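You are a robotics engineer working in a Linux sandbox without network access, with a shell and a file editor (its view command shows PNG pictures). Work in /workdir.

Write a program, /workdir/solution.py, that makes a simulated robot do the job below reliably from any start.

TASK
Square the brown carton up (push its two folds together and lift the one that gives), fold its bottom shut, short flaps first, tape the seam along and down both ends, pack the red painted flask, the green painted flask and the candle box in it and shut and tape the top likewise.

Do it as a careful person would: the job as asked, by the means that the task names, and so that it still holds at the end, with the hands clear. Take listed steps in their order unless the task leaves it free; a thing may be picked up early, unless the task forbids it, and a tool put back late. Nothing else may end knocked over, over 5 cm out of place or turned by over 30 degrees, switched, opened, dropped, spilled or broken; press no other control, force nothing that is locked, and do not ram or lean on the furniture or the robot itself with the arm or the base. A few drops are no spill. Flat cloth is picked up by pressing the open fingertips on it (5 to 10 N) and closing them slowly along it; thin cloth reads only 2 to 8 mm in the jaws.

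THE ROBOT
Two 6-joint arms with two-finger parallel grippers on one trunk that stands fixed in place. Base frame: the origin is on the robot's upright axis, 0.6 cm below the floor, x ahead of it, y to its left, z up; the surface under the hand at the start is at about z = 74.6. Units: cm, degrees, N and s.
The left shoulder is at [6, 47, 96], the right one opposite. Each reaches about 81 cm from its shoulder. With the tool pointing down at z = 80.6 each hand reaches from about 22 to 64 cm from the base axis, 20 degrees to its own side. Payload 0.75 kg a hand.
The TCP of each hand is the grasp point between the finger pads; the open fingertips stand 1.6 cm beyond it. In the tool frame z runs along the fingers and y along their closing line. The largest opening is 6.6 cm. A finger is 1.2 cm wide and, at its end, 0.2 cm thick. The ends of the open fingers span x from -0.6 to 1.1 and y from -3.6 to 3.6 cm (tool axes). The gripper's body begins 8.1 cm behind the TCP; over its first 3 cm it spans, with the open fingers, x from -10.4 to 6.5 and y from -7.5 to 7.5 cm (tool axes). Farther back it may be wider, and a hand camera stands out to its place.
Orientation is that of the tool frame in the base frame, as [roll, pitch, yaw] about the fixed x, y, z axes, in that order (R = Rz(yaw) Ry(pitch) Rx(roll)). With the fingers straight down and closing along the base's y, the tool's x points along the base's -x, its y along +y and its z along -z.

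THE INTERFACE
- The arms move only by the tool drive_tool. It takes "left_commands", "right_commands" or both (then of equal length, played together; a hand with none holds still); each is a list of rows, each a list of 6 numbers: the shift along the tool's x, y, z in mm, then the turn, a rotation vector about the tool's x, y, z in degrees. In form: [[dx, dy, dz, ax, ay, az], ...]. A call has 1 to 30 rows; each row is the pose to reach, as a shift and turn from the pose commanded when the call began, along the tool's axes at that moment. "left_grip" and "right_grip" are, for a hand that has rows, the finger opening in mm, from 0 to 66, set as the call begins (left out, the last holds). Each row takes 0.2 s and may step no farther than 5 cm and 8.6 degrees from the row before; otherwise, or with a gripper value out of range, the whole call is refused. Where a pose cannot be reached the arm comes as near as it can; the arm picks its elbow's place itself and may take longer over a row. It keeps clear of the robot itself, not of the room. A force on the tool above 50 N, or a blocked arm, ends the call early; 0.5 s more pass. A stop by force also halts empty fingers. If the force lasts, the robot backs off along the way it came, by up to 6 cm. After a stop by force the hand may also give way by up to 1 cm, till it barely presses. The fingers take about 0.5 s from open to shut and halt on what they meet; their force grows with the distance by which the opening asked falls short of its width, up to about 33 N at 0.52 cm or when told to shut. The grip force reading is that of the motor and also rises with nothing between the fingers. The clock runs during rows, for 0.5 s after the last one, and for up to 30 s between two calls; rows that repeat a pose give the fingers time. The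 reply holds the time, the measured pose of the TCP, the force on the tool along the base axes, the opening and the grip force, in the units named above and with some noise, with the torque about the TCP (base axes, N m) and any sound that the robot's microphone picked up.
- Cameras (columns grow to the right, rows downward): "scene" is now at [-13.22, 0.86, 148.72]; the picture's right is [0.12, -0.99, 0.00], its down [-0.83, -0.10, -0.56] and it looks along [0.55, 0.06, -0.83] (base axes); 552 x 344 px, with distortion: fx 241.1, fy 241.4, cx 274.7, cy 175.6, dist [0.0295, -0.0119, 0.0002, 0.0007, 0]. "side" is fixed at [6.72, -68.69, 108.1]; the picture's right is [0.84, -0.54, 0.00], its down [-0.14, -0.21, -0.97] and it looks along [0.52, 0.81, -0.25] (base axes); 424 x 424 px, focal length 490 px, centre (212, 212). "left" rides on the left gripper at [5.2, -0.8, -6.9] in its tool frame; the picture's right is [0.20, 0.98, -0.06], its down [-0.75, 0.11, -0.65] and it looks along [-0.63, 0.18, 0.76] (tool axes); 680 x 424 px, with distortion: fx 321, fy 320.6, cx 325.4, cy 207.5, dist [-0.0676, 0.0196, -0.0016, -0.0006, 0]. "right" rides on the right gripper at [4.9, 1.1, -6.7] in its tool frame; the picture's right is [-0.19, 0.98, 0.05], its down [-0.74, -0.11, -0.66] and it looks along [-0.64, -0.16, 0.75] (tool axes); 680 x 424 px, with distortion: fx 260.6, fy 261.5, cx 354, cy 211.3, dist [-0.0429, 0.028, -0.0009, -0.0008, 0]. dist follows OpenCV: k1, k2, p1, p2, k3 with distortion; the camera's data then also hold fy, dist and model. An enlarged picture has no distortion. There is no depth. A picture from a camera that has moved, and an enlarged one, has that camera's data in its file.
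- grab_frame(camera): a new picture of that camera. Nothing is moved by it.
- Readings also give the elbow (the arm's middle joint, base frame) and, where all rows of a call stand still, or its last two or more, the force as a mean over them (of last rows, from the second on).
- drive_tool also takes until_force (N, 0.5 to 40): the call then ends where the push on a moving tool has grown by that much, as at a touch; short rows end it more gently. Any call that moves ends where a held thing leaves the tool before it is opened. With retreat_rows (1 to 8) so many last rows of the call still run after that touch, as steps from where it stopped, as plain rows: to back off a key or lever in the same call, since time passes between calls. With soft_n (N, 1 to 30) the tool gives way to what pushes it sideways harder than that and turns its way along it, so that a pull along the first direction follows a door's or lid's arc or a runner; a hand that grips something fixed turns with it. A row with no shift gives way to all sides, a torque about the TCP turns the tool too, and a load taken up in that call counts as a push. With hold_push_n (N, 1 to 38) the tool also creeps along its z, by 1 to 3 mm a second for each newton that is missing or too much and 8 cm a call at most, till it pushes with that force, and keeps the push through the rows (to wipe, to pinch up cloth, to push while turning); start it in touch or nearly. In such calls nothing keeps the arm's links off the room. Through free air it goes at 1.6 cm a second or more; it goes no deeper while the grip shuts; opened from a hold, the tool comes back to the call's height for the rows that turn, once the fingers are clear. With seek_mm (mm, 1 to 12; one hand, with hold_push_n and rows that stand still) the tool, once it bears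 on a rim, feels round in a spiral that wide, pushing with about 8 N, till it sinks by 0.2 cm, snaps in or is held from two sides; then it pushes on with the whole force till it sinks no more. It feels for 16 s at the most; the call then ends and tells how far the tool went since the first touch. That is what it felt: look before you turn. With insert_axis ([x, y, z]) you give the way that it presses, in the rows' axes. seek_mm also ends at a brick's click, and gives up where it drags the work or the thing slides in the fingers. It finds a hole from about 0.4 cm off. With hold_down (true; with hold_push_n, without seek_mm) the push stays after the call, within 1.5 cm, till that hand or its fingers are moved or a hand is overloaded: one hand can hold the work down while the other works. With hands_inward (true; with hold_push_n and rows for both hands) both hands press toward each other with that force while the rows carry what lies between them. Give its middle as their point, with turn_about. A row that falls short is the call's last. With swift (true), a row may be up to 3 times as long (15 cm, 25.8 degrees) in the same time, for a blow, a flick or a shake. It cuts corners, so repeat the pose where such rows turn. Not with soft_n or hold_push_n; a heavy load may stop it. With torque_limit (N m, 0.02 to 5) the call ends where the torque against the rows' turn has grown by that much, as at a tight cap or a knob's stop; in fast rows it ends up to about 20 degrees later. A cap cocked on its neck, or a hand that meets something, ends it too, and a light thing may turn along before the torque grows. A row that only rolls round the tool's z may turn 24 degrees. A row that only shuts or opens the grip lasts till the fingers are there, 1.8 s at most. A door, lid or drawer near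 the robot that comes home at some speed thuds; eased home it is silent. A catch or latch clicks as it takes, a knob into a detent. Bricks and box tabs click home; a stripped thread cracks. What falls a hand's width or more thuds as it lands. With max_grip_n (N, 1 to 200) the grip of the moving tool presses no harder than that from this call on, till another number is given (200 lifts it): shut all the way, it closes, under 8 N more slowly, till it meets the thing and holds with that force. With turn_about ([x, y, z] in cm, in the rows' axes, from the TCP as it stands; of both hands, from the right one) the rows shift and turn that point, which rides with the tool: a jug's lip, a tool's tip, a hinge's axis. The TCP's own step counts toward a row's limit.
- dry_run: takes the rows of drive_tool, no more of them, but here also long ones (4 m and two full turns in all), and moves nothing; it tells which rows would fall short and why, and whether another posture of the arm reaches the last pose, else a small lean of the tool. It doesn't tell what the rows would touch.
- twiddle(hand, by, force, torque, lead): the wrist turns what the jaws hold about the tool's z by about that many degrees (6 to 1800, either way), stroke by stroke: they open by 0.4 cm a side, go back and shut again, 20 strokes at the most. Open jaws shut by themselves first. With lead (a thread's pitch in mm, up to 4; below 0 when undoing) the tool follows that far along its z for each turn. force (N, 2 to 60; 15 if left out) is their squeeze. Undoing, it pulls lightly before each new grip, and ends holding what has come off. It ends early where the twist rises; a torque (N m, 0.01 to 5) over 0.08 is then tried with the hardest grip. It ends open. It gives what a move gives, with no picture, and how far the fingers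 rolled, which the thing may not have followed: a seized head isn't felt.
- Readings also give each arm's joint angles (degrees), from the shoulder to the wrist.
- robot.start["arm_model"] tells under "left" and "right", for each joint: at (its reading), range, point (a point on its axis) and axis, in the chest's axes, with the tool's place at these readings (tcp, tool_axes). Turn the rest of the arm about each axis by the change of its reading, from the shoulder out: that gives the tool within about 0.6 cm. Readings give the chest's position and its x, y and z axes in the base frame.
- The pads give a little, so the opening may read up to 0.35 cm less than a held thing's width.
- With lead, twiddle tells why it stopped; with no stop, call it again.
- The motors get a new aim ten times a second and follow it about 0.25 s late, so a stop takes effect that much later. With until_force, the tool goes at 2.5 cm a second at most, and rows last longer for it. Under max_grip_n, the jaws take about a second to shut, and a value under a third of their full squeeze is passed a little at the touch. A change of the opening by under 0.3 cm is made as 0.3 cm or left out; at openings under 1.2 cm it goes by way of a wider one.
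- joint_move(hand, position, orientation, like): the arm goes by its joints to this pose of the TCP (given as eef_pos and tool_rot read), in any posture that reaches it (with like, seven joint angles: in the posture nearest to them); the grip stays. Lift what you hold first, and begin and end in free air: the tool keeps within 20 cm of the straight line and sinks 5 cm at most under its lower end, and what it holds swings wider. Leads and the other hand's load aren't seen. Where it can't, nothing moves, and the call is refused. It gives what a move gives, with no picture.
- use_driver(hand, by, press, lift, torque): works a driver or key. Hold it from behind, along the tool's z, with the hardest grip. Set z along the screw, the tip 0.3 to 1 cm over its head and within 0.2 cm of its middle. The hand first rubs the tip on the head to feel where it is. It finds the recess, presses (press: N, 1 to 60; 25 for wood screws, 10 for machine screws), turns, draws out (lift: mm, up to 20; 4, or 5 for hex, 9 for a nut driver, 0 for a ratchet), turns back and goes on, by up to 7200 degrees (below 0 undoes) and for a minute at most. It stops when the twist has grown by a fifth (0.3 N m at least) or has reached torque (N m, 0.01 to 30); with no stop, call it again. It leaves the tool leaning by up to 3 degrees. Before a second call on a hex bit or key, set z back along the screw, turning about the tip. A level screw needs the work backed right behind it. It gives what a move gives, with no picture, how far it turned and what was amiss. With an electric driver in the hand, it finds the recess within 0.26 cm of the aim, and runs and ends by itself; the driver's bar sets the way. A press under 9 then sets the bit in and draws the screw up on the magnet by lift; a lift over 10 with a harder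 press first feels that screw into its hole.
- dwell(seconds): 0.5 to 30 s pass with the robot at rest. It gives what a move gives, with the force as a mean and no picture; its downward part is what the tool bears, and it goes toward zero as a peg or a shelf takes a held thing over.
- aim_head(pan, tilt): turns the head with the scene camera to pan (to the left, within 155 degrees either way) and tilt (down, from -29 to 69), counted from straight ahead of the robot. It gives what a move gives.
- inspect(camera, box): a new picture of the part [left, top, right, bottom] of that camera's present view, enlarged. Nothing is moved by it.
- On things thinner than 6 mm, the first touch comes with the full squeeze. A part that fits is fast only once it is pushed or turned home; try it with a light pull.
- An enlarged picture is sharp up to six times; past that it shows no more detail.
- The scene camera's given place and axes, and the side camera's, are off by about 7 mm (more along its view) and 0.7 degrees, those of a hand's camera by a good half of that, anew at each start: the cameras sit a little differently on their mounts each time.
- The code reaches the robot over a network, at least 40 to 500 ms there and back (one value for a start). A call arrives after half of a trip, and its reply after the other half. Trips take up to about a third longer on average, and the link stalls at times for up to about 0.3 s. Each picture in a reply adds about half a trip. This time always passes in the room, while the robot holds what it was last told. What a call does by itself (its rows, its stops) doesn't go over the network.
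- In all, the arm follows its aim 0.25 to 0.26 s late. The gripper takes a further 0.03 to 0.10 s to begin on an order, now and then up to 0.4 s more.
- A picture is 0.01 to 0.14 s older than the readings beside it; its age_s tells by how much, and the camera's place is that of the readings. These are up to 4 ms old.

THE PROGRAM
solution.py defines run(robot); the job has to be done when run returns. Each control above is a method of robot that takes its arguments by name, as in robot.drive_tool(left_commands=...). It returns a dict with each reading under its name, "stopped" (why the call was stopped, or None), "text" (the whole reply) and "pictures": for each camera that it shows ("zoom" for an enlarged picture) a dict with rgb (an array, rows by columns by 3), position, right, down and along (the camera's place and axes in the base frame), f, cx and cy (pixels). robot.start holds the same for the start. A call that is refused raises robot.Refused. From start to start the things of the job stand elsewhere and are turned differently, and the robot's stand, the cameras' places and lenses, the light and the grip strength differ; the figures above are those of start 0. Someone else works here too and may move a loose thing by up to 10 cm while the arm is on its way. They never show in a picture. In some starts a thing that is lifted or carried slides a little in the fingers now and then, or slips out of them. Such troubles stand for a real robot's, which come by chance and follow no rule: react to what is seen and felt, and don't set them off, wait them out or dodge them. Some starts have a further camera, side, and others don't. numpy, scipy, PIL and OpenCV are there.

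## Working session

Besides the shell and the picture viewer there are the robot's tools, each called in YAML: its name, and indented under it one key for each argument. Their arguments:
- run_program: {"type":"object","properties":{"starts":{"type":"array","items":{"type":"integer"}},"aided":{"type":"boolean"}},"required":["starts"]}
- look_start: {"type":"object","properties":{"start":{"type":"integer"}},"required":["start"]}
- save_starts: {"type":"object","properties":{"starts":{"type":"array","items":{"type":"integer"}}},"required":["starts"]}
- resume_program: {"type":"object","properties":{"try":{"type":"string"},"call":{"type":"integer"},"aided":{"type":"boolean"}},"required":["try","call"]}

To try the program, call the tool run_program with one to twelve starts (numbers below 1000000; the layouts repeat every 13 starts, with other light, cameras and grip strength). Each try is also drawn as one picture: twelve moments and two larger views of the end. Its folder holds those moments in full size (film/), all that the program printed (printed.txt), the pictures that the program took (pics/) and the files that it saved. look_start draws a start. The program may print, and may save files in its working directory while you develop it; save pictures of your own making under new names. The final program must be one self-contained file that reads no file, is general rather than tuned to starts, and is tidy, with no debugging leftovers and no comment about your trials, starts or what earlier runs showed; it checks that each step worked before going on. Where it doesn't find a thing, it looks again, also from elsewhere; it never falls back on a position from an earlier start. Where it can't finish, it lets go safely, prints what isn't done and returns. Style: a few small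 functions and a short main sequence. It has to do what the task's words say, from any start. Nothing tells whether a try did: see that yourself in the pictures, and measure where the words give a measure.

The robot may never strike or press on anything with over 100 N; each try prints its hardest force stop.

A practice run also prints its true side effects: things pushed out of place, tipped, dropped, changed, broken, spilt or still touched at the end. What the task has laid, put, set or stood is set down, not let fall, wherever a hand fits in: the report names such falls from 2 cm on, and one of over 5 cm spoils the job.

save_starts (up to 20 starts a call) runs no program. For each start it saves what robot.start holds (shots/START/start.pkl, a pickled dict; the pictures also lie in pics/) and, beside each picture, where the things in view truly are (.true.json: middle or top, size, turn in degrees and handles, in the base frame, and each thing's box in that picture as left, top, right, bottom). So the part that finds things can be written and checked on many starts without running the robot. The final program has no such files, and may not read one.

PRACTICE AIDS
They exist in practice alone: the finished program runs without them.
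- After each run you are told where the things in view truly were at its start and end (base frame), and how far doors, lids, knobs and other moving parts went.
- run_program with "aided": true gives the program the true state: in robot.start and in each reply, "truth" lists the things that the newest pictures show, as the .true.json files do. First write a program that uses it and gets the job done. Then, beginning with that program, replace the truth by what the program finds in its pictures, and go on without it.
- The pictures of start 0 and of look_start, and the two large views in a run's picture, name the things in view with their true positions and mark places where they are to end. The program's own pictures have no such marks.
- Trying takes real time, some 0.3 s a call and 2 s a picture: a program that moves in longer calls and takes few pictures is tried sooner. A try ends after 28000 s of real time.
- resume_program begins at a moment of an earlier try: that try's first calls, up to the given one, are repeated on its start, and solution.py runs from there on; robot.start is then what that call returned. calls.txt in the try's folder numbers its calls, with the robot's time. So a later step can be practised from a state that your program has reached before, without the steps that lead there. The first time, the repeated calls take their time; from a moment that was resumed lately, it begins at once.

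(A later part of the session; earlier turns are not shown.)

```bash
cd /workdir && wc -l src/*.py && cat src/c_steps.py
```

```text
  344 src/a_base.py
  341 src/b_vision.py
  116 src/c_square.py
  334 src/c_steps.py
  158 src/c_tape.py
  209 src/d_job.py
  171 src/dbg.py
   11 src/t.py
   11 src/t2.py
   16 src/t3.py
   17 src/t4.py
   11 src/t5.py
   20 src/t6.py
   12 src/t7.py
   16 src/t8.py
   11 src/t9.py
   15 src/t_all.py
   12 src/t_reach.py
   12 src/t_scan.py
   16 src/z_run.py
 1853 total

# ---------------------------------------------------------------- folding, carrying and packing

HOLD_DOWN = 18


def flap_axes(side, a):
    """Directions along a flap that is folded in by a, and out of its outer face."""
    return Z * cosd(a) - side * sind(a), side * cosd(a) + Z * sind(a)


def on_flap(side, a, r, off=BOARD / 2):
    """Point of the box frame r from a flap's crease and off its middle plane."""
    along, out = flap_axes(side, a)
    return np.r_[side[:2] * HALF, -.35 * abs(side[0])] + r * along + off * out


def fold_short_flaps(arms, box):
    """Both hands push the short flaps in, against each other; the right one's open fingers end up holding both."""
    def left(a, off=.6, up=0, r=5., aside=-1):
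        return tips(box, on_flap(X, a, r, off) + [0, aside, up], 180, 52)

    def right(a, off=BOARD / 2, up=0):
        p = on_flap(-X, a, 6.6, off) + [3.3, 2, up]
        return tips(box, p, -90, np.interp(p[2], [0, 7], [0, 14]))

    def bend(left, near, far):
        push = {hand: [-box[:3, :3] @ flap_axes(side, a)[1] * min(4, a / 5) for a in angles]
                for hand, side, angles in (("left", X, near), ("right", -X, far))}
        arms.move([*map(left, near)], [*map(right, far)], step=.5, push=push)

    opposite = partial(left, r=6.2, aside=2)
    arms.fly([opposite(0, 2.5, 7), left(90)], [right(0, 2.5, 4), right(90)], left_grip=0, right_grip=66)
    arms.move(opposite(0, 2.5), right(0, 2.5), step=1.)
    bend(opposite, [0, 12, 25, 38, 50], [0, 12, 25, 38, 50])
    dbg('short 50')
    arms.move([opposite(30), opposite(10), left(10), left(20)], [right(a) for a in (30, 10, 10, 20)], step=.8)
    dbg('reseat')
    bend(left, [35, 48, 65, 80, 86, 90, 90], [35, 50, 50, 52, 65, 80, 90])
    dbg('short 90')
    arms.move(shift(left(90, up=3), 9 * box[:3, 0]), right(90), push={"right": -6 * Z}, step=1.2)


def brace(box, s, tilt, a=90, off=BOARD / 2):
    """Pose of the open left hand with one fingertip on the left flap and, once that is flat, one on its wall."""
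    p = on_flap(-Y, a, 6.6 * cosd(tilt) - BOARD, off) + [s, -3.3 * cosd(tilt), -3.3 * sind(tilt)]
    return tips(box, p, 90, tilt, 90)


def straddle(box, s, up=0., a=90):
    """Pose of the open left hand with one fingertip on the left flap and, once that is flat, one on the right."""
    return tips(box, on_flap(-Y, a, HALF[1] - 3.3 + (90 - a) / 30) + [s, 3.3, up], 180, 12)


def pinch(box, a=0, s=3., slant=30):
    """Pose of the left hand holding the left flap, leaning toward the near end."""
    along, out = flap_axes(-Y, a)
    z = -X * sind(slant) - along * cosd(slant)
    return box @ pose(on_flap(-Y, a, 5.8, 0) + s * X, np.c_[np.cross(out, z), out, z])


def take_flap(arms, hand, way, approach=None):
    """Pinch a flap at the first of some poses."""
    approach = approach or [way[0] @ pose(-8 * Z)]
    arms.fly(**{hand: approach + way, hand + "_grip": 45})
    arms.move(**{hand: approach + way[:1]}, step=1.)
    arms.grip(hand, 0)
    if not .12 < arms.opening(hand) < .8:
        raise Failed("the fingers missed the flap")


def leave_flap(arms, hand):
    arms.grip(hand, 30)
    arms.move(**{hand: arms.goal(hand) @ pose(-8 * Z)})


def drag_box(arms, box, goal):
    """Pull the open box over the table by its left flap."""
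    take_flap(arms, "left", [pinch(box), pinch(goal)])
    arms.move(left=[pinch(blend(box, goal, k)) for k in (.25, .5, .75, 1)], step=.6, turn=2.)
    leave_flap(arms, "left")
    arms.park("left")


def crease_left_flap(arms, box):
    """Bend the left flap in by hand, since a fingertip that only pushes it slips off while it is stiff."""
    left = partial(pinch, box, s=6.5, slant=60)
    take_flap(arms, "left", [left(0), left(62)])
    A = [15, 30, 45, 62]
    push = [-4 * box[:3, :3] @ sum(flap_axes(-Y, a)) for a in A]
    arms.move(left=[left(a) for a in A], push={"left": push}, step=.7)
    dbg('long 1')
    arms.move(left=left(36), step=.7)
    leave_flap(arms, "left")
    arms.rise("left", 4, 1.5)
    dbg('left flap')


def fold_long_flaps(arms, box, splay):
    """The left hand presses its flap down, the right hand the other; then the left one holds both."""
    def left(*angle):
        return brace(box, 7, 42, *angle)

    def right(a, away=0):
        return tips(box, on_flap(Y, a, 6.4 - abs(a) / 45, .6) + [2, away, 0], -80, 55)

    R = box[:3, :3]
    arms.fly(left=[shift(left(15, 2), R @ [9, 0, 2]), left(90)], left_grip=0)
    arms.move(left=[shift(left(15, 2), 7 * R[:, 0]), left(15, 2)], step=1.5, left_grip=66)
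    A = [30, 45, 60, 75, 90]
    arms.move(left=[left(a) for a in A], push={"left": [(30 - a) / 8 * R @ flap_axes(-Y, a)[1] for a in A]}, step=.7)
    arms.move(left=left(90), push={"left": -12 * Z}, step=.7)
    dbg('long 1 flat')
    arms.expect("the first long flap is not down", *SIDE)
    if arms.arm["right"].force.any():
        arms.move(right=tips(box, [-3, 2, 10], -90, 20))
    outside = right(-splay, max(splay / 17, 0))
    arms.fly(right=[shift(outside, (4 + splay / 10) * Z), outside, right(90)], right_grip=0, point=TIP * Z)
    arms.move(right=[outside, right(-splay)])
    A = np.linspace(-splay, 90, 15)
    push = np.array([-np.clip((a + splay / 2) / 7, 0, 6) * R @ flap_axes(Y, a)[1] for a in A])
    arms.move(left(90), [right(a) for a in A], step=.6, push={"left": -push * [1, 1, 0] - 12 * Z, "right": push})
    arms.move(right=right(90), push={"right": -10 * Z})
    dbg('both flat')
    arms.expect("the second long flap is not down", *SIDE)
    arms.move(left=[left(a) for a in (90, 70, 50, 30)] + [shift(left(30), 4 * Z)], step=1.)
    arms.fly(left=[straddle(box, 7, 3, 25), straddle(box, 7)], step=1.5, point=TIP * Z)
    A = [25, 45, 60, 75, 90]
    arms.move(left=[straddle(box, 7, 0, a) for a in A], push={"left": [(25 - a) / 10 * Z for a in A]}, step=.7)
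    arms.move(left=straddle(box, 7), push={"left": -HOLD_DOWN * Z})
    dbg('straddle')
    arms.expect("the long flaps are not held", *SIDE)
    arms.move(right=shift(right(90), R @ [-4, 9, 7]), step=1.2)
    arms.park("right")


def hold_down(arms, T):
    arms.fly(left=[shift(T, 5 * Z), T], left_grip=66)
    arms.move(left=[T, T], push={"left": [NONE, -HOLD_DOWN * Z]}, step=.8)


def lift_left(arms, box):
    arms.move(left=[shift(arms.goal("left"), box[:3, :3] @ d) for d in (NONE, 2 * Z, [2, -2, 6])], step=1.2)
    arms.park("left")


def spin(arms, box, goal):
    """Slide and turn the folded box on the table, held between a fingertip of each hand."""
    out = max((X, Y, -X, -Y), key=lambda v: [-.4, 1, 0] @ blend(box, goal, .5)[:3, :3] @ v)

    def hands(frame, gap=0., z=-3):
        left, right = place(frame, np.outer([1, -1], out * np.r_[HALF + .7 + gap, 0])) + z * Z
        return tips(pose(left), NONE, -70, np.interp(left[0], [38, 53], [27, 50])), tips(pose(right), NONE, 90, 35)

    way = [blend(box, goal, k) for k in np.linspace(0, 1, 10)]
    squeeze = np.array([7 * frame[:3, :3] @ out for frame in way])
    arms.fly(*zip(hands(box, 2, 5), hands(goal)), left_grip=0, right_grip=0)
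    arms.move(*zip(hands(box, 1.5), hands(box)), step=1.)
    arms.move(*zip(*map(hands, way)), push={"left": -squeeze, "right": squeeze}, step=.6)
    dbg('spun')
    arms.move(*zip(hands(goal), hands(goal, 2), hands(goal, 2, 8)), step=.8)
    arms.park(*SIDE)


def roll_over(arms, start, end):
    """Take the box between the hands and turn it upside down about the left fingertip."""
    def hands(frame, a, gap=0, up=0):
        frame, wall = shift(frame, up * Z), HALF[1] + BOARD + gap
        return tips(frame, -wall * Y, 98, 75), tips(frame @ pose(R=rot(Y, -a)), [0, wall, 1.5], -90, 75 + a / 6, 208)

    def carry(way, step, grip=.88):
        squeeze = grip * np.array([place(right, TIP * Z) - place(left, TIP * Z) for left, right in way])
        arms.move(*zip(*way), step=step, turn=4., push={"left": squeeze, "right": -squeeze})

    way = [hands(start, 0), *(hands(blend(start, end, a / 180), a, up=7) for a in range(0, 181, 10)), hands(end, 180)]
    arms.fly(*zip(hands(start, 0, 5, 17), *way), left_grip=0, right_grip=66)
    arms.move(*zip(hands(start, 0, 3, 6), hands(start, 0, 1.5)))
    arms.move(*way[0], step=.7)
    carry(way[:1], .5)
    carry(way[1:2], .8)
    dbg('lift')
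    carry(way[2:-1], 1.)
    carry(way[-1:], .6)
    dbg('down')
    carry(way[-1:], .4, 0)
    arms.move(*hands(end, 180, 1.5), step=.7)
    arms.move(*zip(hands(end, 180, 3, 6), hands(end, 180, 6, 17)))
    arms.park(*SIDE)


def stand_up(arms, tube, spot):
    """Pinch the upper bottom flap of the lying tube and stand the tube at the spot, bottom up."""
    grip = pose([3, -8.3, HALF[1]], rot(Z, 20) @ np.c_[X, -Z, Y])
    crease = pose([0, -WALL / 2, HALF[1]])
    bent = tube @ crease @ pose(R=rot(X, -18)) @ inv(crease)  # a level hand would meet the robot's body
    end = spot @ pose((ON_FLAPS - WALL / 2) * Z, rot(X, -90))
    yaw = wrap(heading(spot[:3, 0]) - heading(tube[:3, 0]))
    a, b = tube[:3, 3] + 8 * Z, end[:3, 3] + 3 * Z
    way = [bent] + [pose(a + k * (b - a), rot(Z, k * yaw) @ tube[:3, :3] @ rot(X, -90 * min(1, 1.5 * k)))
                    for k in np.linspace(0, 1, 13)] + [end]
    approach = [shift(tube @ grip @ pose(-back * Z, rot(X, -dip)), up * Z)
                for back, dip, up in ((8, 28, 10), (8, 28, 0), (3, 26, 0))]
    roll = max(pose(), pose(R=rot(Z, 180)), key=lambda roll: best_leeway("right", [T @ grip @ roll for T in way]))
    way = [T @ grip @ roll for T in way]
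    take_flap(arms, "right", way, [T @ roll for T in approach])
    arms.move(right=way[1], step=1.)
    arms.move(right=way[2:-1])
    arms.move(right=shift(way[-1], .1 * Z), step=.6)
    dbg('stood')
    arms.grip("right", 25)
    arms.move(right=shift(way[-1], 8 * Z))
    arms.park("right")


def splay_flap(arms, box):
    """Bend the right flap outward, to make room for the hand that packs."""
    def right(a, off=-.6, up=0):
        return tips(box, on_flap(Y, a, 5.8, off) + [3, 0, up], -90, 0, 90)

    hold = pinch(box)
    take_flap(arms, "left", [hold])
    arms.fly(right=[right(0, -3, 5), right(-95)], right_grip=0)
    arms.move(right=right(0, -3), step=1.)
    A = np.linspace(0, -100, 10)
    push = np.array([min(5, -a / 5) * box[:3, :3] @ flap_axes(Y, a)[1] for a in A])
    arms.move(hold, [right(a) for a in A], step=.6, push={"left": -push * [1, 1, 0] - 5 * Z, "right": push})
    dbg('splayed')
    arms.move(hold, [right(-70), right(-40), right(-40, up=6)], step=.8)
    leave_flap(arms, "left")
    arms.park(*SIDE)


def hold_item(item, down=0., roll=0):
    """TCP pose for an item; the hand may be rolled about a fingertip, which lifts the other one."""
    side = pose(3.3 * np.sign(roll) * Y + (1.6 - down) * Z)
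    return item @ side @ pose(R=rot(X, -roll)) @ inv(side) @ tips(np.eye(4), [1.4, 0, 1.6 - down], 0, 10)


def handiest(box, ways):
    """The way for the left hand that keeps best off its joint limits and off the box."""
    def room(T):
        return (abs(place(inv(box) @ T, HAND))[:, :2] - HALF).max(1).min()

    return max(ways, key=lambda way: min(leeway("left", way, False), best_leeway("left", way), 20 + 2 * room(way[-1])))


def gap_beside(item, y, others):
    """How far the parts of other things keep from the stretch of an item's side where a finger goes."""
    hulls = [cv2.convexHull(np.float32(part[:, :2])) for part in others]
    side = place(item, block(np.linspace(-2.5, 2.5, 11), [y], [0]))
    return min([9] + [-cv2.pointPolygonTest(hull, tuple(p[:2]), True) for hull in hulls for p in side])


def draw_aside(arms, box, flask, by):
    """Take a flask by its neck, where there is always room for the fingers, and draw it sideways."""
    stations = (0, 8), (0, -.6), (0, .6), (by, .6), (by, -.5), (by, 8)
    way = handiest(box, [[tips(flask, [5, y, z], a, 10) for y, z in stations] for a in (0, 180)])
    arms.hover("left", way[0], left_grip=42)
    arms.move(left=way[1], step=.8)
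    arms.grip("left", 0)
    arms.move(left=way[2:-1], step=.4)
    log('# neck', arms.opening("left"), by);tray()
    arms.grip("left", 42)
    arms.move(left=way[-1])
    arms.park("left")


def way_to_item(box, item, width, gap, side):
    """One finger goes into the gap on a wide item's tighter side and nudges it, so that the other just clears it."""
    slack = 3.3 - width / 2
    first, last, roll = (np.clip(gap / 2 - .2, .3, .7) - slack, -.7 - slack, 18) if slack < .8 else (0, -.7, 0)
    stations = [(first, down, roll) for down in (-6, -1.5, .7)]
    stations += [((2 * first + last) / 3, 1.2, roll), (last, 1.2, roll), (last, 1.4, 0), (last, 2.2, 0)]
    return handiest(box, [[hold_item(item @ pose(side * y * Y, rot(Z, a)), down, side * cosd(a) * roll)
                           for y, down, roll in stations] for a in (0, 180)])


def pick_item(arms, way, width):
    """A shallow grip brings both fingers inside the tray's rim; a second one reaches under the item's middle."""
    arms.hover("left", way[0], left_grip=66)
    arms.move(left=way[1])
    steps(arms, way[2:-1])
    if arms.miss("left")[2] > .6:
        raise Failed("a finger has landed on something")
    arms.grip("left", 0)
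    log('# first grip', arms.opening("left"))
    alone = arms.opening("left") if arms.opening("left") > width - .8 else width - .4
    for k in 0, .5, 1:  # higher up, as long as the rim gets into the grip too
        hold = blend(way[-1], way[-2], k)
        arms.grip("left", 10 * arms.opening("left") + 3 if k else 10 * alone + 7)
        arms.move(left=hold, step=.3)
        arms.grip("left", 0)
        log('# grip', arms.opening("left"))
        if arms.opening("left") < alone + .35:
            break
    if abs(arms.opening("left") + .15 - width) > .8:
        raise Failed("the fingers missed it")
    arms.arm["left"].carry(hold, 2)
    arms.move(left=shift(hold, 5.2 * Z), step=.8)
    dbg(f'lifted {arms.opening("left")} {inhand()}');tray()


def put_item(arms, box, s, z, roll):
    """Lower the held item crosswise into the box, rolled so that the hand keeps off the end flaps."""
    def at(s, z, roll, aside=0.):
        height = z + 1.6 * cosd(roll) + 2.3 * sind(roll) - ON_BOTTOM + 2 * BOARD
        return hold_item(box @ pose([s, aside, height], rot(Y, roll) @ rot(Z, 90)), 2.2)

    way = [at(-3.5, 20.5, 46, 1.2), at(-3, 9.5, 30, 1.2), at(-3, 8, 28), at(s, 4.3, roll), at(s, z, roll)]
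    arms.fly(left=[shift(at(-3.5, 20.5, 0), [-2, 28, 0])] + way, step=2.)
    arms.move(left=[shift(at(-3.5, 20.5, 22), [0, 14, 0]), way[0]])
    dbg(f'above {inhand()}')
    arms.move(left=way[1:3], step=1., turn=3.)
    dbg('half in')
    arms.move(left=way[3:], step=.7, turn=3.)
    dbg('down')
    arms.arm["left"].carry()
    arms.grip("left", 10 * arms.opening("left") + 9)
    arms.move(left=way[-1] @ pose(-3.2 * Z), step=.7)
    arms.move(left=way[2::-1])
    dbg('out')
    arms.park("left")


def is_inside(arms, eyes, box, colour):
    """Whether a thing of this colour is seen in the open box."""
    arms.fly(right=tips(box, [-3, 10, 11], -90, 0), right_grip=66)
    view = eyes.hand("right")
    seen('inside', view, partial(box_shape, 90), box, SPLAYED, 0)
    items_in(box)
    arms.park("right")
    floor = place(box, block(range(-9, 10), range(-7, 7), [4 - ON_BOTTOM]))
    log('# area', *[np.sum(sample(c(view), view.project(floor)) > .5) for c in (red, green, pale)])
    return np.sum(sample(colour(view), view.project(floor)) > .5) > 8
```

```bash
cd /workdir && cat src/d_job.py src/z_run.py
```

```text
# ---------------------------------------------------------------- the job

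UP, SPLAYED, SHUT, SPRUNG = (90, 0, 0, 0), (90, -51, 0, 0), (90, 90, 90, 90), (90, 52, 52, 87)
ITEMS = {  # shape, colour, height of its middle, width, and its place in the box
    "red flask": (partial(flask_shape, red), red, 2.2, 5.7, (-5.6, .5, 30)),
    "green flask": (partial(flask_shape, green), green, 2.2, 5.7, (1.1, .2, 8)),
    "candle box": (candles_shape, pale, 2.05, 4.5, (-2.3, 3.3, 20))}


def box_shape(under, shear, right, left, ends):
    """The standing carton in its box frame, by the angles of its walls and upper flaps."""
    return [(brown, place(pose(-WALL / 2 * Z, rot(X, 90)), carton(shear, (right, ends, left, ends), [under] * 4)))]


class Job:
    """The steps of the job; each looks first, and can be begun again after it failed."""

    def __init__(self, robot):
        self.troubles = Failed, robot.Refused
        self.arms = Arms(robot)
        self.eyes = Eyes(self.arms)
        self.gun = TapeGun(self.arms, self.eyes)
        self.flat = self.spot = self.box = None
        self.height = ON_FLAPS
        self.places, self.sizes, self.lifted = {}, dict.fromkeys(ITEMS, 0.), set()  # of the things to be packed

    def attempt(self, step, hands=tuple(SIDE)):
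        """Do a step; if it fails, draw these hands back and begin it again."""
        for tries_left in 3, 2, 1, 0:
            try:
                return step()
            except self.troubles as trouble:
                failed(trouble)
                self.retreat(hands)
                if not tries_left:
                    raise Failed(trouble)
                print(f"Trying again at {self.arms.now['time_s']:.0f} s: {trouble}.")

    def retreat(self, hands):
        """Let go of the work, put back what is carried and take the hands away."""
        arms = self.arms
        for _ in range(4):
            with suppress(*self.troubles):
                for hand in hands:
                    arms.ease_off(hand)
                for hand in hands:
                    arms.back_off(hand)
                for hand in hands:
                    if arms.arm[hand].load:
                        arms.put_back(hand)
                    arms.park(hand)
                return
        raise Failed("the hands can't be drawn back")

    def on_table(self, x, y, z):
        return pose([x, y, self.spot[2, 3] + z])

    def see_lying(self, *shears):
        self.flat, (shear,) = self.eyes.find("carton", lying_shape, self.flat, 18, 42, np.c_[list(shears)], [10])
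        return shear

    def see_box(self, *states):
        shape = partial(box_shape, 0 if self.height == ON_FLAPS else 90)
        self.box, angles = self.eyes.find("box", shape, self.box, 17, 42, states, [4, 8, 8, 3])
        return angles

    def see_item(self, name):
        """Pose, width and parts of a thing that is to be packed."""
        shape, _, height, width, _ = ITEMS[name]
        guess, T = self.on_table(46, 24, height), None
        if name not in self.lifted:
            with suppress(Failed):
                T, (self.sizes[name],) = self.eyes.find(name, shape, guess, 8, 180, [[0]], [.06])
        size = self.sizes[name]
        if T is None:
            T = self.eyes.find_askew(name, shape, guess, size)
        self.places[name] = T[:3, 3]
        return T, width * (1 + size), [place(T, part) for _, parts in shape(size) for part in parts]

    def see_gaps(self, name):
        """Pose and width of an item, and (gap to the later items, side) for its tighter and its wider side."""
        item, width, _ = self.see_item(name)
        others = [part for other in [*ITEMS][[*ITEMS].index(name) + 1:] for part in self.see_item(other)[2]]
        log('# gaps', fm(sorted(gap_beside(item, side * width / 2, others) for side in (1, -1))))
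        return item, width, *sorted((gap_beside(item, side * width / 2, others), side) for side in (1, -1))

    def survey(self):
        self.arms.park(*SIDE, left_grip=66, right_grip=66)
        ahead = pose([43, -11, 74.6 + FLAT], rot(Z, -90))
        flat, (_, up) = self.eyes.find("carton", lying_shape, ahead, 18, 60, [(2, 0)], [.1, 2])
        self.flat = self.eyes.calibrate(shift(flat, up * Z))
        self.spot = pose([41, -4.5, self.flat[2, 3] - FLAT], rot(Z, 146))  # where both arms reach the box well

    def square(self):
        hooks = cycle([-.1, -.25, .1])
        for enough in [87] * 6 + [83] * 3:
            shear = self.see_lying(2, 25, 55, 88)
            if shear > enough:
                stand_up(self.arms, self.flat @ lying(shear), self.spot)
                self.box = shift(self.spot, self.height * Z)
                return
            goal = roomy_place(self.eyes, self.flat) if shear < 10 else self.flat
            if not is_near(goal, self.flat, 2.2, 8):
                slide_flat(self.arms, self.flat, goal)
            elif shear < 10:
                crack_open(self.arms, self.flat, next(hooks))
            else:
                push_square(self.arms, self.flat, shear)
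        raise Failed("the carton does not stay square")

    def centre(self, *states):
        """Look at the box, and bring it back to its spot if it has strayed."""
        for _ in range(4):
            angles, aim = self.see_box(*states), shift(self.spot, self.height * Z)
            if is_near(aim, self.box, 2.5, 6):
                return angles
            turn = wrap(heading((inv(self.box) @ aim)[:3, 0]) + 60) - 60
            if turn < -110:
                aim = aim @ pose(R=rot(Z, -turn / 2))
            (drag_box if angles[2] < 20 else spin)(self.arms, self.box, aim)
            self.box = aim
        return self.see_box(*states)

    def fold(self, right):
        """Fold the upper flaps as far as they aren't yet; the left hand then holds them."""
        begun = [(90, a, left, ends) for a in {right, right / 4} for left, ends in ((0, 0), (0, 55), (45, 85))]
        _, right, left, _ = self.centre(*begun, SPRUNG, SHUT)
        before = self.box
        if left < 20:
            fold_short_flaps(self.arms, self.box)
            crease_left_flap(self.arms, self.box)
        if min(left, right) < 80:
            fold_long_flaps(self.arms, self.box, 15 - min(right, 52))
        else:
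            hold_down(self.arms, straddle(self.box, 7))
        self.see_box(SHUT)
        if not is_near(before, self.box, 4, 12):
            raise Failed("the box has slid away under the hands")

    def take_gun(self):
        self.gun.take(self.eyes.find("tape gun", gun_shape, self.on_table(46, -42, 2.9), 19)[0], self.box)

    def shut(self, right):
        """Fold the upper flaps and tape them; a strip that breaks or has gaps gets another over it."""
        for strip in range(4):
            self.fold(right)
            mark('tape')
            self.attempt(self.take_gun, ["right"])
            unbroken = self.gun.tape(self.box)
            self.gun.put_back()
            self.see_box(SHUT, SPRUNG)
            top, near, far = count_gaps(self.arms, self.eyes, self.box)
            if (unbroken or strip) and top + near + far <= strip // 2:
                return
            print('# another strip', top, near, far, unbroken)
            if far > near and top < 3:  # the gun presses better on the near end, so the box is to be turned round
                self.box = self.box @ pose(R=rot(Z, 180))
        raise Failed("the tape has gaps")

    def is_bottom_up(self):
        self.see_box(SHUT)
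        return tape_shows(self.eyes.scene(self.box[:3, 3], 15), self.box).mean() > .75

    def turn_over(self):
        self.spot[1, 3] = -3.3
        if self.is_bottom_up():
            roll_over(self.arms, shift(self.box, -8.3 * Z), shift(self.spot, (8.3 + BOARD / 2) * Z))
        if self.is_bottom_up():
            raise Failed("the box is still bottom up")
        self.height = ON_BOTTOM
        self.box = shift(self.spot, self.height * Z)

    def pick(self, name):
        item, width, tight, wide = self.see_gaps(name)
        if wide[0] < 2.6:
            other = self.see_item("green flask")[0]
            draw_aside(self.arms, self.box, other, -2.2 * np.sign(place(inv(other), item[:3, 3])[1]))
            item, width, tight, wide = self.see_gaps(name)
        spare = min(2.7 - tight[0], wide[0] - 2.7)
        if spare > .9:
            draw_aside(self.arms, self.box, item, spare * wide[1])
            item, width, tight, wide = self.see_gaps(name)
        inward = place(inv(item), np.mean([*self.places.values()], axis=0))[1]  # away from the tray's rim
        sides = sorted([tight, wide], key=lambda side: side[1] * inward) if tight[0] > 2.5 else [tight]
        way = max((way_to_item(self.box, item, width, *side) for side in sides),
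                  key=lambda way: min(15, leeway("left", way, False)))
        self.arms.hover("left", way[-1], 9, left_grip=66)
        self.eyes.confirm(name, ITEMS[name][0], item, 8)
        pick_item(self.arms, way, width)

    def pack(self, name):
        _, colour, _, _, slot = ITEMS[name]
        if self.centre(UP, SPLAYED)[1] > -35:
            splay_flap(self.arms, self.box)
            self.centre(SPLAYED)
        mark('pick')
        if not is_inside(self.arms, self.eyes, self.box, colour):
            self.pick(name)
            self.lifted.add(name)
            put_item(self.arms, self.box, *slot)
            if not is_inside(self.arms, self.eyes, self.box, colour):
                raise Failed("it is not to be seen in the box")

    def steps(self):
        return [("find the carton", self.survey), ("square it up", self.square),
                ("shut and tape the bottom", partial(self.shut, UP[1])), ("turn it over", self.turn_over),
                *((f"pack the {name}", partial(self.pack, name)) for name in ITEMS),
                ("shut and tape the top", partial(self.shut, SPLAYED[1]))]


def run(robot):
    try:
        job = Job(robot)
    except robot.Refused as trouble:
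        print(f"Could not begin: {trouble}. Nothing is done.")
        return
    steps = job.steps()
    for i, (name, step) in enumerate(steps):
        try:
            job.attempt(step)
        except Failed as trouble:
            print(f"Could not {name}: {trouble}. Not done: {', '.join(name for name, _ in steps[i:])}.")
            return
    print("The box is packed, and taped shut at the bottom and the top.")
```

```bash
cd /workdir && cat src/a_base.py src/c_square.py
```

```text
import re
from contextlib import suppress
from functools import partial
from itertools import cycle

import cv2
import numpy as np
from scipy.ndimage import gaussian_filter1d, map_coordinates
from scipy.optimize import least_squares
from scipy.spatial.transform import Rotation

# ---------------------------------------------------------------- geometry (cm, degrees, N)

X, Y, Z = np.eye(3)
NONE = np.zeros(3)
DOWN = np.diag([-1., 1, -1])
TIP = 1.6  # fingertips beyond the TCP
HAND = [(0, 3.6, TIP), (0, -3.6, TIP), (0, 7.5, -8), (0, -7.5, -8), (6.5, 0, -7), (-12, 0, -8)]  # its outmost points
inv, norm = np.linalg.inv, np.linalg.norm


class Failed(Exception):
    """A step could not be done."""


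def cosd(a):
    return np.cos(np.radians(a))


def sind(a):
    return np.sin(np.radians(a))


def wrap(a, period=360):
    return (a + period / 2) % period - period / 2


def heading(v):
    return np.degrees(np.arctan2(v[1], v[0]))


def rot(axis, a):
    return cv2.Rodrigues(np.radians(a) / norm(axis) * np.asarray(axis, float))[0]


def rotvec(R):
    return Rotation.from_matrix(R).as_rotvec(degrees=True)


def turned(v):
    return cv2.Rodrigues(np.radians(np.asarray(v, float)))[0]


def pose(p=NONE, R=np.eye(3)):
    T = np.eye(4)
    T[:3, :3], T[:3, 3] = R, p
    return T


def place(T, points):
    return np.asarray(points, float) @ T[:3, :3].T + T[:3, 3]


def shift(T, d):
    return pose(d) @ T


def blend(A, B, k):
    return pose(A[:3, 3] + k * (B - A)[:3, 3], A[:3, :3] @ turned(k * rotvec(A[:3, :3].T @ B[:3, :3])))


def nudge(v):
    return pose(v[:3], turned(v[3:6]))


def is_near(A, B, cm, degrees):
    change = inv(A) @ B
    return np.hypot(norm(change[:3, 3]) / cm, norm(rotvec(change[:3, :3])) / degrees) < 1


def tips(frame, p, toward, tilt, roll=0):
    """TCP pose with the fingertips at p of a frame, pointing toward a heading, tilted from straight down."""
    return frame @ pose(p, rot(Z, toward) @ rot(Y, -tilt) @ DOWN @ rot(Z, roll)) @ pose(-TIP * Z)


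# ---------------------------------------------------------------- the arms

SIDE = {"left": 1, "right": -1}
SHOULDER = {hand: np.array([6, 47 * s, 96.]) for hand, s in SIDE.items()}
UPPER, FORE, PALM, KINK = 30.58, 30., 20., 11.25
LOW = np.array([-175, -104, 22, -175, -105, -175.])
HIGH = np.array([175, 70, 178, 175, 126, 175.])
PLAY = np.array([.12, .84, .52, .27, .27, .25])  # how far friction leaves each joint behind
SAG = np.array([0, .6, .45, .65, .4, 0])  # droop for 30 cm of lever
STIFF = np.array([130, 400, 400, 120, 120, 15.])  # N cm a degree


def chain(hand, q):
    """TCP pose for six joint angles, and a point and the axis of each joint."""
    s, S = SIDE[hand], SHOULDER[hand]
    A = rot(Z, -s * q[0])
    E = S + UPPER * (A @ rot(Y, q[1] + KINK))[:, 2]
    C = A @ rot(Y, q[1] + q[2])
    W = E + FORE * C[:, 2]
    D = C @ rot(Z, -s * q[3])
    G = D @ rot(Y, q[4]) @ rot(Z, -s * q[5])
    axes = [-s * Z, A[:, 1], A[:, 1], -s * C[:, 2], D[:, 1], -s * G[:, 2]]
    return pose(W + PALM * G[:, 2], G), np.array([S, S, E, W, W, W]), np.array(axes)


def forward(hand, q):
    return chain(hand, q)[0]


def inverse(hand, T, flip=False):
    """Joint angles for a TCP pose; flip takes the posture with the wrist bent the other way."""
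    s = SIDE[hand]
    w = T[:3, 3] - PALM * T[:3, 2] - SHOULDER[hand]
    d = min(norm(w), UPPER + FORE - .01)
    rise = np.degrees(np.arctan2(norm(w[:2]), w[2]) - np.arccos((UPPER**2 + d * d - FORE**2) / (2 * UPPER * d)))
    bend = 180 - np.degrees(np.arccos((UPPER**2 + FORE**2 - d * d) / (2 * UPPER * FORE)))
    M = (rot(Z, heading(w)) @ rot(Y, rise + bend)).T @ T[:3, :3]
    a, b, c = heading(M[:, 2]), np.degrees(np.arccos(np.clip(M[2, 2], -1, 1))), heading([-M[2, 0], M[2, 1]])
    if flip:
        a, b, c = wrap(a + 180), -b, wrap(c + 180)
    return np.array([-s * heading(w), rise - KINK, bend + KINK, -s * a, b, -s * c])


def reach(hand, q, aim, point=NONE, least=LOW[1:3]):
    """Joint angles that bring a point of the tool to an aim while the wrist joints stay as in q."""
    q = q.copy()
    for _ in range(8):
        T, points, axes = chain(hand, q)
        J = np.radians(np.cross(axes[:3], place(T, point) - points[:3])).T
        q[:3] += np.linalg.solve(J.T @ J + 1e-3 * np.eye(3), J.T @ (aim - place(T, point)))
        q[1:3] = np.maximum(q[1:3], least)
    return q


def leeway(hand, way, flip):
    """Degrees by which a row of poses keeps off the joint limits."""
    Q = np.array([inverse(hand, T, flip) for T in way])
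    if len(Q) > 1 and abs(np.diff(Q, axis=0)).max() > 150:
        return -99.
    return min((Q - LOW).min(), (HIGH - Q).min())


def best_leeway(hand, way):
    """Leeway in the better posture, also from the straight wrist."""
    return min(max(leeway(hand, way, False), leeway(hand, way, True)), *(inverse(hand, T)[4] - 5 for T in way))


class Arm:
    """What is known of one arm and what it was last told."""

    def __init__(self, hand):
        self.hand = hand
        self.zero = np.zeros(6)  # true minus read joint angles
        self.play = np.zeros(6)  # side of its friction band that each joint is on
        self.force = NONE  # push on the work
        self.goal = self.sent = None
        self.carry()

    def carry(self, home=None, load=0., middle=NONE, point=TIP * Z):
        """Note what is held: the TCP pose that sets it back, its weight, its middle and its working point."""
        self.home, self.load, self.middle, self.point = home, load, middle, point

    def command(self, q):
        """Pose to ask for so that the soft joints end up at q while they bear their loads."""
        q = q - self.zero
        T, points, axes = chain(self.hand, q)

        def torque(at, force):
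            return (np.cross(at - points, force) * axes).sum(1)

        mass = np.array([(T[:3, 3] + points[3]) / 2] * 3 + [T[:3, 3]] * 3)
        loads = torque(place(T, self.point), self.force) + torque(place(T, self.middle), self.load * Z)
        q = q + SAG * torque(mass, Z) / 30 + loads / STIFF + self.play * PLAY
        return forward(self.hand, q.clip(LOW + 1, HIGH - 1))


class Arms:
    """Moves the hands through true poses, making up for joint offsets, friction and give."""

    def __init__(self, robot):
        self.robot, self.heard = robot, []
        self.arm = {hand: Arm(hand) for hand in SIDE}
        self.now = robot.dwell(seconds=.5)
        for hand in SIDE:
            self.restart(hand)
            self.anchor(hand)

    def read(self, hand):
        return np.delete(self.now[hand + "_joint angles"], 2)

    def at(self, hand):
        return forward(hand, self.read(hand) + self.arm[hand].zero)

    def goal(self, hand):
        return forward(hand, self.arm[hand].goal)

    def miss(self, hand):
        """From where the working point of the tool should be to where it is."""
        return place(self.at(hand) - self.goal(hand), self.arm[hand].point)

    def expect(self, trouble, *hands):
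        """Hands that press on the work stay near their aim as long as the work is where it should be."""
        if any(norm(self.miss(hand)) > 1.5 for hand in hands):
            raise Failed(trouble)

    def opening(self, hand):
        return self.now[hand + "_grip_width"]

    def restart(self, hand):
        """Go on from where the hand has stopped."""
        arm = self.arm[hand]
        arm.force, arm.play = NONE, np.zeros(6)
        arm.goal, arm.sent = self.read(hand) + arm.zero, forward(hand, self.read(hand))

    def anchor(self, hand):
        """Give the present goal as an absolute pose, so that later rows count from a known one."""
        arm = self.arm[hand]
        T = arm.command(arm.goal)
        angles = Rotation.from_matrix(T[:3, :3]).as_euler("xyz", degrees=True)
        self.now = self.robot.joint_move(hand=hand, position=T[:3, 3].tolist(), orientation=angles.tolist(),
                                         like=np.insert(arm.goal - arm.zero, 2, 0).tolist())
        arm.sent = T

    def drive(self, rows, **options):
        """Play rows of (joint angles, push) for one hand or both."""
        count = max(map(len, rows.values()))
        if any(((q < LOW - 7) | (q > HIGH + 7)).any() for way in rows.values() for q, _ in way):
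            raise Failed("the place is out of reach")
        for first in range(0, count, 30):
            for hand, way in rows.items():
                arm, commands = self.arm[hand], []
                back = inv(arm.sent)
                for i in range(first, min(first + 30, count)):
                    q, arm.force = way[min(i, len(way) - 1)]
                    arm.play = np.clip(arm.play + np.clip((q - arm.goal) / .1, -1.4, 1.4), -1, 1)
                    arm.goal, arm.sent = q, arm.command(q)
                    step = back @ arm.sent
                    commands.append([*map(float, 10 * step[:3, 3]), *map(float, rotvec(step[:3, :3]))])
                options[hand + "_commands"] = commands
            self.now = self.robot.drive_tool(**options)
            self.heard += re.findall(r"\w+", " ".join(re.findall(r"^heard:(.*)", self.now["text"], re.M)))
            if self.now["stopped"] or "out of reach" in self.now["text"]:
                raise Failed(self.now["stopped"] or "the place is out of reach")

    def move(self, left=None, right=None, step=2., turn=5., push=None, hold=0, **options):
        """Go in straight lines through one pose or a list; push gives a hand's force, for all or for each."""
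        ways = {h: np.reshape(w, (-1, 4, 4)) for h, w in (("left", left), ("right", right)) if w is not None}
        forces = {h: np.reshape((push or {}).get(h, NONE), (-1, 3)) for h in ways}
        last = {h: (self.goal(h), self.arm[h].force) for h in ways}
        rows = {h: [] for h in ways}
        for i in range(max(map(len, ways.values()))):
            aims = {h: (ways[h][:i + 1][-1], forces[h][:i + 1][-1]) for h in ways}
            count = 1
            for h, (T, force) in aims.items():
                change = inv(last[h][0]) @ T
                length = norm(change[:3, 3]) + norm(force - last[h][1]) / 4
                count = max(count, int(np.ceil(max(length / step, norm(rotvec(change[:3, :3])) / turn))))
            for h, (T, force) in aims.items():
                for k in np.linspace(0, 1, count + 1)[1:]:
                    q = inverse(h, blend(last[h][0], T, k), self.arm[h].goal[4] < 0)
                    rows[h].append((q, last[h][1] + k * (force - last[h][1])))
            last = aims
        self.drive({h: way + way[-1:] * hold for h, way in rows.items()}, **options)

    def sweep(self, hand, T, flip, point, step):
        """Rows that take a point of the tool straight to its place in T while the wrist joints turn evenly."""
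        start, end = self.arm[hand].goal, inverse(hand, T, flip)
        a, b = place(self.goal(hand), point), place(T, point)
        count = int(max(norm(b - a) / step, abs(end - start).max() / (3 * step))) + 1
        least = np.min([[-20, LOW[2] + 6], start[1:3], end[1:3]], axis=0)
        while count < 200:
            way = [reach(hand, start + k * (end - start), a + k * (b - a), point, least)
                   for k in np.linspace(0, 1, count + 1)]
            turns = [forward(hand, q)[:3, :3] for q in way]
            if max(norm(rotvec(A.T @ B)) for A, B in zip(turns, turns[1:])) < 6.5:
                return [(q, NONE) for q in way[1:]]
            count += count // 4 + 1
        raise Failed("the place is out of reach")

    def fly(self, left=None, right=None, step=3., point=NONE, flip=None, **options):
        """Go through free air to the first of some poses, in the posture that suits them all."""
        rows = {}
        for hand, way in (("left", left), ("right", right)):
            if way is not None:
                way = np.reshape(way, (-1, 4, 4))
                better = leeway(hand, way, False) < min(15, leeway(hand, way, True) - 1)
                rows[hand] = self.sweep(hand, way[0], better if flip is None else flip, point, step)
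                if rows[hand][-1][0][4] * self.arm[hand].goal[4] < 0:  # only exact rows pass the straight wrist
                    with suppress(self.robot.Refused):
                        self.anchor(hand)
        self.drive(rows, **options)
        for hand in rows:
            if (abs(self.read(hand) + self.arm[hand].zero - self.arm[hand].goal) > [2, 4, 6, 20, 20, 20]).any():
                self.anchor(hand)

    def hover(self, hand, T, height=0., **options):
        """Go to where the hand gets to T by sinking, which works with a straight wrist too."""
        flip = abs(inverse(hand, T)[3]) > 90
        q = reach(hand, inverse(hand, T, flip), T[:3, 3] + height * Z)
        self.fly(**{hand: forward(hand, q)}, flip=flip, **options)

    def rise(self, hand, height, step=.7):
        """Go straight up or down with the wrist joints still."""
        way = self.goal(hand)[:3, 3] + np.linspace(NONE, height * Z, int(abs(height) / step) + 2)[1:]
        self.drive({hand: [(reach(hand, self.arm[hand].goal, p), NONE) for p in way]})

    def grip(self, hand, mm):
        self.drive({hand: [(self.arm[hand].goal, self.arm[hand].force)] * 4}, **{hand + "_grip": min(mm, 66)})

    def put_back(self, hand):
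        """Set what the hand carries down where it came from."""
        arm = self.arm[hand]
        self.hover(hand, pose([41, 41 * SIDE[hand], 109], arm.home[:3, :3]), step=2.)
        self.hover(hand, arm.home, 4, step=2.)
        self.rise(hand, -4, .6)
        arm.carry()
        self.rise(hand, 0)
        self.grip(hand, 10 * self.opening(hand) + 28)
        self.rise(hand, 10, 2.)

    def ease_off(self, hand):
        """Stop pushing and let go of anything that isn't carried."""
        if self.opening(hand) < 1:
            self.arm[hand].carry()
        self.restart(hand)
        self.anchor(hand)
        if not self.arm[hand].load and self.opening(hand) > .12:
            self.grip(hand, 10 * self.opening(hand) + 20)

    def back_off(self, hand):
        """Draw the hand back and up, as far as it reaches well."""
        T = self.goal(hand)
        way = [shift(T, d * (Z - T[:3, 2]) / norm(Z - T[:3, 2])) for d in range(2, 16, 2)]
        self.move(**{hand: [T] + [T for T in way if inverse(hand, T)[2] > 50]}, step=1.)

    def park(self, *hands, **options):
        """Take the hands out of the head camera's view of the work."""
        self.fly(**{h: pose([32, 40 * SIDE[h], 108], DOWN) for h in hands}, **options)


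# ---------------------------------------------------------------- squaring up

FLAT = .62  # the middle of the flat carton over the table


def lying(shear):
    """Middle of the carton in the frame that it had when flat, once it is opened by shear."""
    return pose([7.5 * (cosd(shear) - 1), 0, 7.5 * (sind(shear) - sind(2))])


def lying_shape(shear, up=0.):
    return [(brown, place(lying(shear), carton(shear)) + up * Z)]


def roomy_place(eyes, flat):
    """A pose near by for the flat carton, square to the robot and with room for the fingers at both folds."""
    view = eyes.scene(flat[:3, 3], 30)
    busy = np.float32(np.nan_to_num(brown(view)) + green(view) > .5)
    cv2.fillConvexPoly(busy, cv2.convexHull(np.int32(view.project(place(flat, 1.03 * np.vstack(carton(2)))))), 0)
    needs = np.vstack([block(np.linspace(-a, a, 50), np.linspace(-b, b, 12), [0]) for a, b in ((18, 12.5), (23.5, 5))])
    wish = np.array([np.clip(flat[0, 3] - 2, 40, 42), -12, flat[2, 3]])

    def at(change):
        return pose(wish + change * [1, 1, 0], rot(Z, change[2] - 90))

    def cost(change):
        return np.nansum(sample(busy, view.project(place(at(change), needs)))) + norm(change / [2, 3, 8])**2

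    return at(min(block(range(-1, 7), range(-8, 9), range(-15, 16, 5)), key=cost))


def slide_flat(arms, flat, goal):
    """Drag the flat carton over the table under the fingertips of both hands."""
    def hands(frame, up=0.):
        return tips(frame, [-13, -5, .25 + up], 40, 13), tips(frame, [12, -5, .4 + up], 110, lean)

    lean = np.interp(flat[0, 3], [38, 52], [-22, 0])  # near the shoulder, fingers that point ahead would dig in
    press = {"left": -5 * Z, "right": -4 * Z}
    arms.fly(*zip(hands(flat, 8), hands(goal)), left_grip=50, right_grip=50)
    arms.move(*hands(flat, 1))
    arms.move(*hands(flat), push=press, step=.5)
    arms.move(*zip(*(hands(blend(flat, goal, k)) for k in (.25, .5, .75, 1))), push=press, step=.7)
    dbg('slid')
    arms.move(*zip(hands(goal), hands(goal, 2)), step=.7)
    arms.move(*hands(goal, 10))
    arms.park(*SIDE)


def at_folds(flat, first, hook, a, gap=(0, 0), up=(0, 0)):
    """Both hands' poses with the carton opened from first to a; a right fingertip reaches by hook below its fold."""
    advance = (flat[1, 3] + 19) * ramp(a, max(first, 68), 92)  # away from the tray, as the left hand leans lower
    frame = flat @ pose([advance - 18.2, 0, -FLAT])
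    tilt, lean = np.interp(a, [45, 90], [25, 45]), 12 + 3.5 * hook
    r = 2.4 if first > 5 else 0  # up the wall, since fingertips in the crease get wedged as it nears square
    stop = [r * cosd(a) - BOARD * sind(a) - .6 * cosd(tilt) - gap[0], 0, .1 + r * sind(a) + up[0]]
    fold = np.array([20 + 15 * cosd(a) + gap[1], 0, BOARD + 15 * sind(a) + up[1]])
    fold -= [hook * min(cosd(a) / sind(a) - .2, .25), 0, hook] + 3.3 * rot(Y, lean)[:, 0]
    return tips(frame, stop, 0, tilt), tips(frame, fold, 180, lean, 90)


def squeeze(arms, hands, angles, force, down=0., step=.4):
    """Push the folds together through some angles; gives how far apart they then are."""
    u = np.cross(hands(90)[0][:3, 1], Z)
    arms.move(*zip(*map(hands, angles)), push={"left": force * u, "right": -force * u - np.outer(down, Z)}, step=step)
    dbg(f'sq {angles[-1]:.0f} {force:.0f}')
    return norm(place(arms.at("left"), [-.6, 0, TIP]) - place(arms.at("right"), [0, -3.3, TIP]))


def reach_folds(arms, hands, a):
    """The left fingertips are set down as a stop, and the right hand pushes the carton up to them."""
    arms.fly(*zip(hands(a, (.5, 1.7), (10 + a / 8, 10)), hands(90)), left_grip=50, right_grip=66)
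    arms.move(*hands(a, (0, 1.7), (2, 3)))
    arms.move(*zip(hands(a, (0, 1.7)), hands(a)), step=.5)


def crack_open(arms, flat, hook):
    """Push the folds of the flat carton together and lift the right one until the creases have given."""
    hands = partial(at_folds, flat, 2, hook)
    reach_folds(arms, hands, 2)
    squeeze(arms, hands, [2], 7)
    flat_length = squeeze(arms, hands, [11], 7)
    squeeze(arms, hands, [11], 17)
    rest = 28 if squeeze(arms, hands, [28], 8) < flat_length - .55 else 2
    if rest > 2:
        squeeze(arms, hands, [40, 55, 70], 6, step=.7)
        squeeze(arms, hands, [55, 40], 1, step=.8)
    squeeze(arms, hands, [rest], 0)
    arms.move(*zip(hands(rest, (1, 1.5), (.7, 0)), hands(rest, (1.5, 1.5), (12, 12))), step=1.)
    arms.park(*SIDE)


def push_square(arms, flat, shear):
    """Push the opened carton on past square, by as much as the card springs back."""
    hands = partial(at_folds, flat, shear, 1.7)
    slant = Z + flat[:3, 0] / 5

    def right(angles, down, step):
        arms.move(right=[hands(a)[1] for a in angles], push={"right": -np.outer(down, slant)}, step=step)

    reach_folds(arms, hands, shear)
    squeeze(arms, hands, np.linspace(shear, 99, 8), 6, [0, 0, 0, 0, 1, 2, 3, 4], .7)
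    for force in 8, 10, 12:
        if (arms.miss("right") - arms.miss("left")) @ flat[:3, 0] > .5:
            squeeze(arms, hands, [99], force, force / 2)
    squeeze(arms, hands, [99], 4, 13, .7)
    arms.move(*hands(101, (4, 0), (1, 0)), push={"right": -13 * slant}, step=.7)
    dbg('left off')
    arms.move(left=hands(100, (9, 0), (16, 0))[0])
    arms.park("left")
    right([107, 115, 125, 135], [13, 12, 9, 8], .6)
    dbg('135')
    arms.robot.dwell(seconds=5)
    right([125, 115, 105, 95, 90], [2, 1, 0, 0, 0], .7)
    arms.move(right=[hands(90, (0, 1), (0, z))[1] for z in (1, 6)], step=1.)
    arms.park("right")
```

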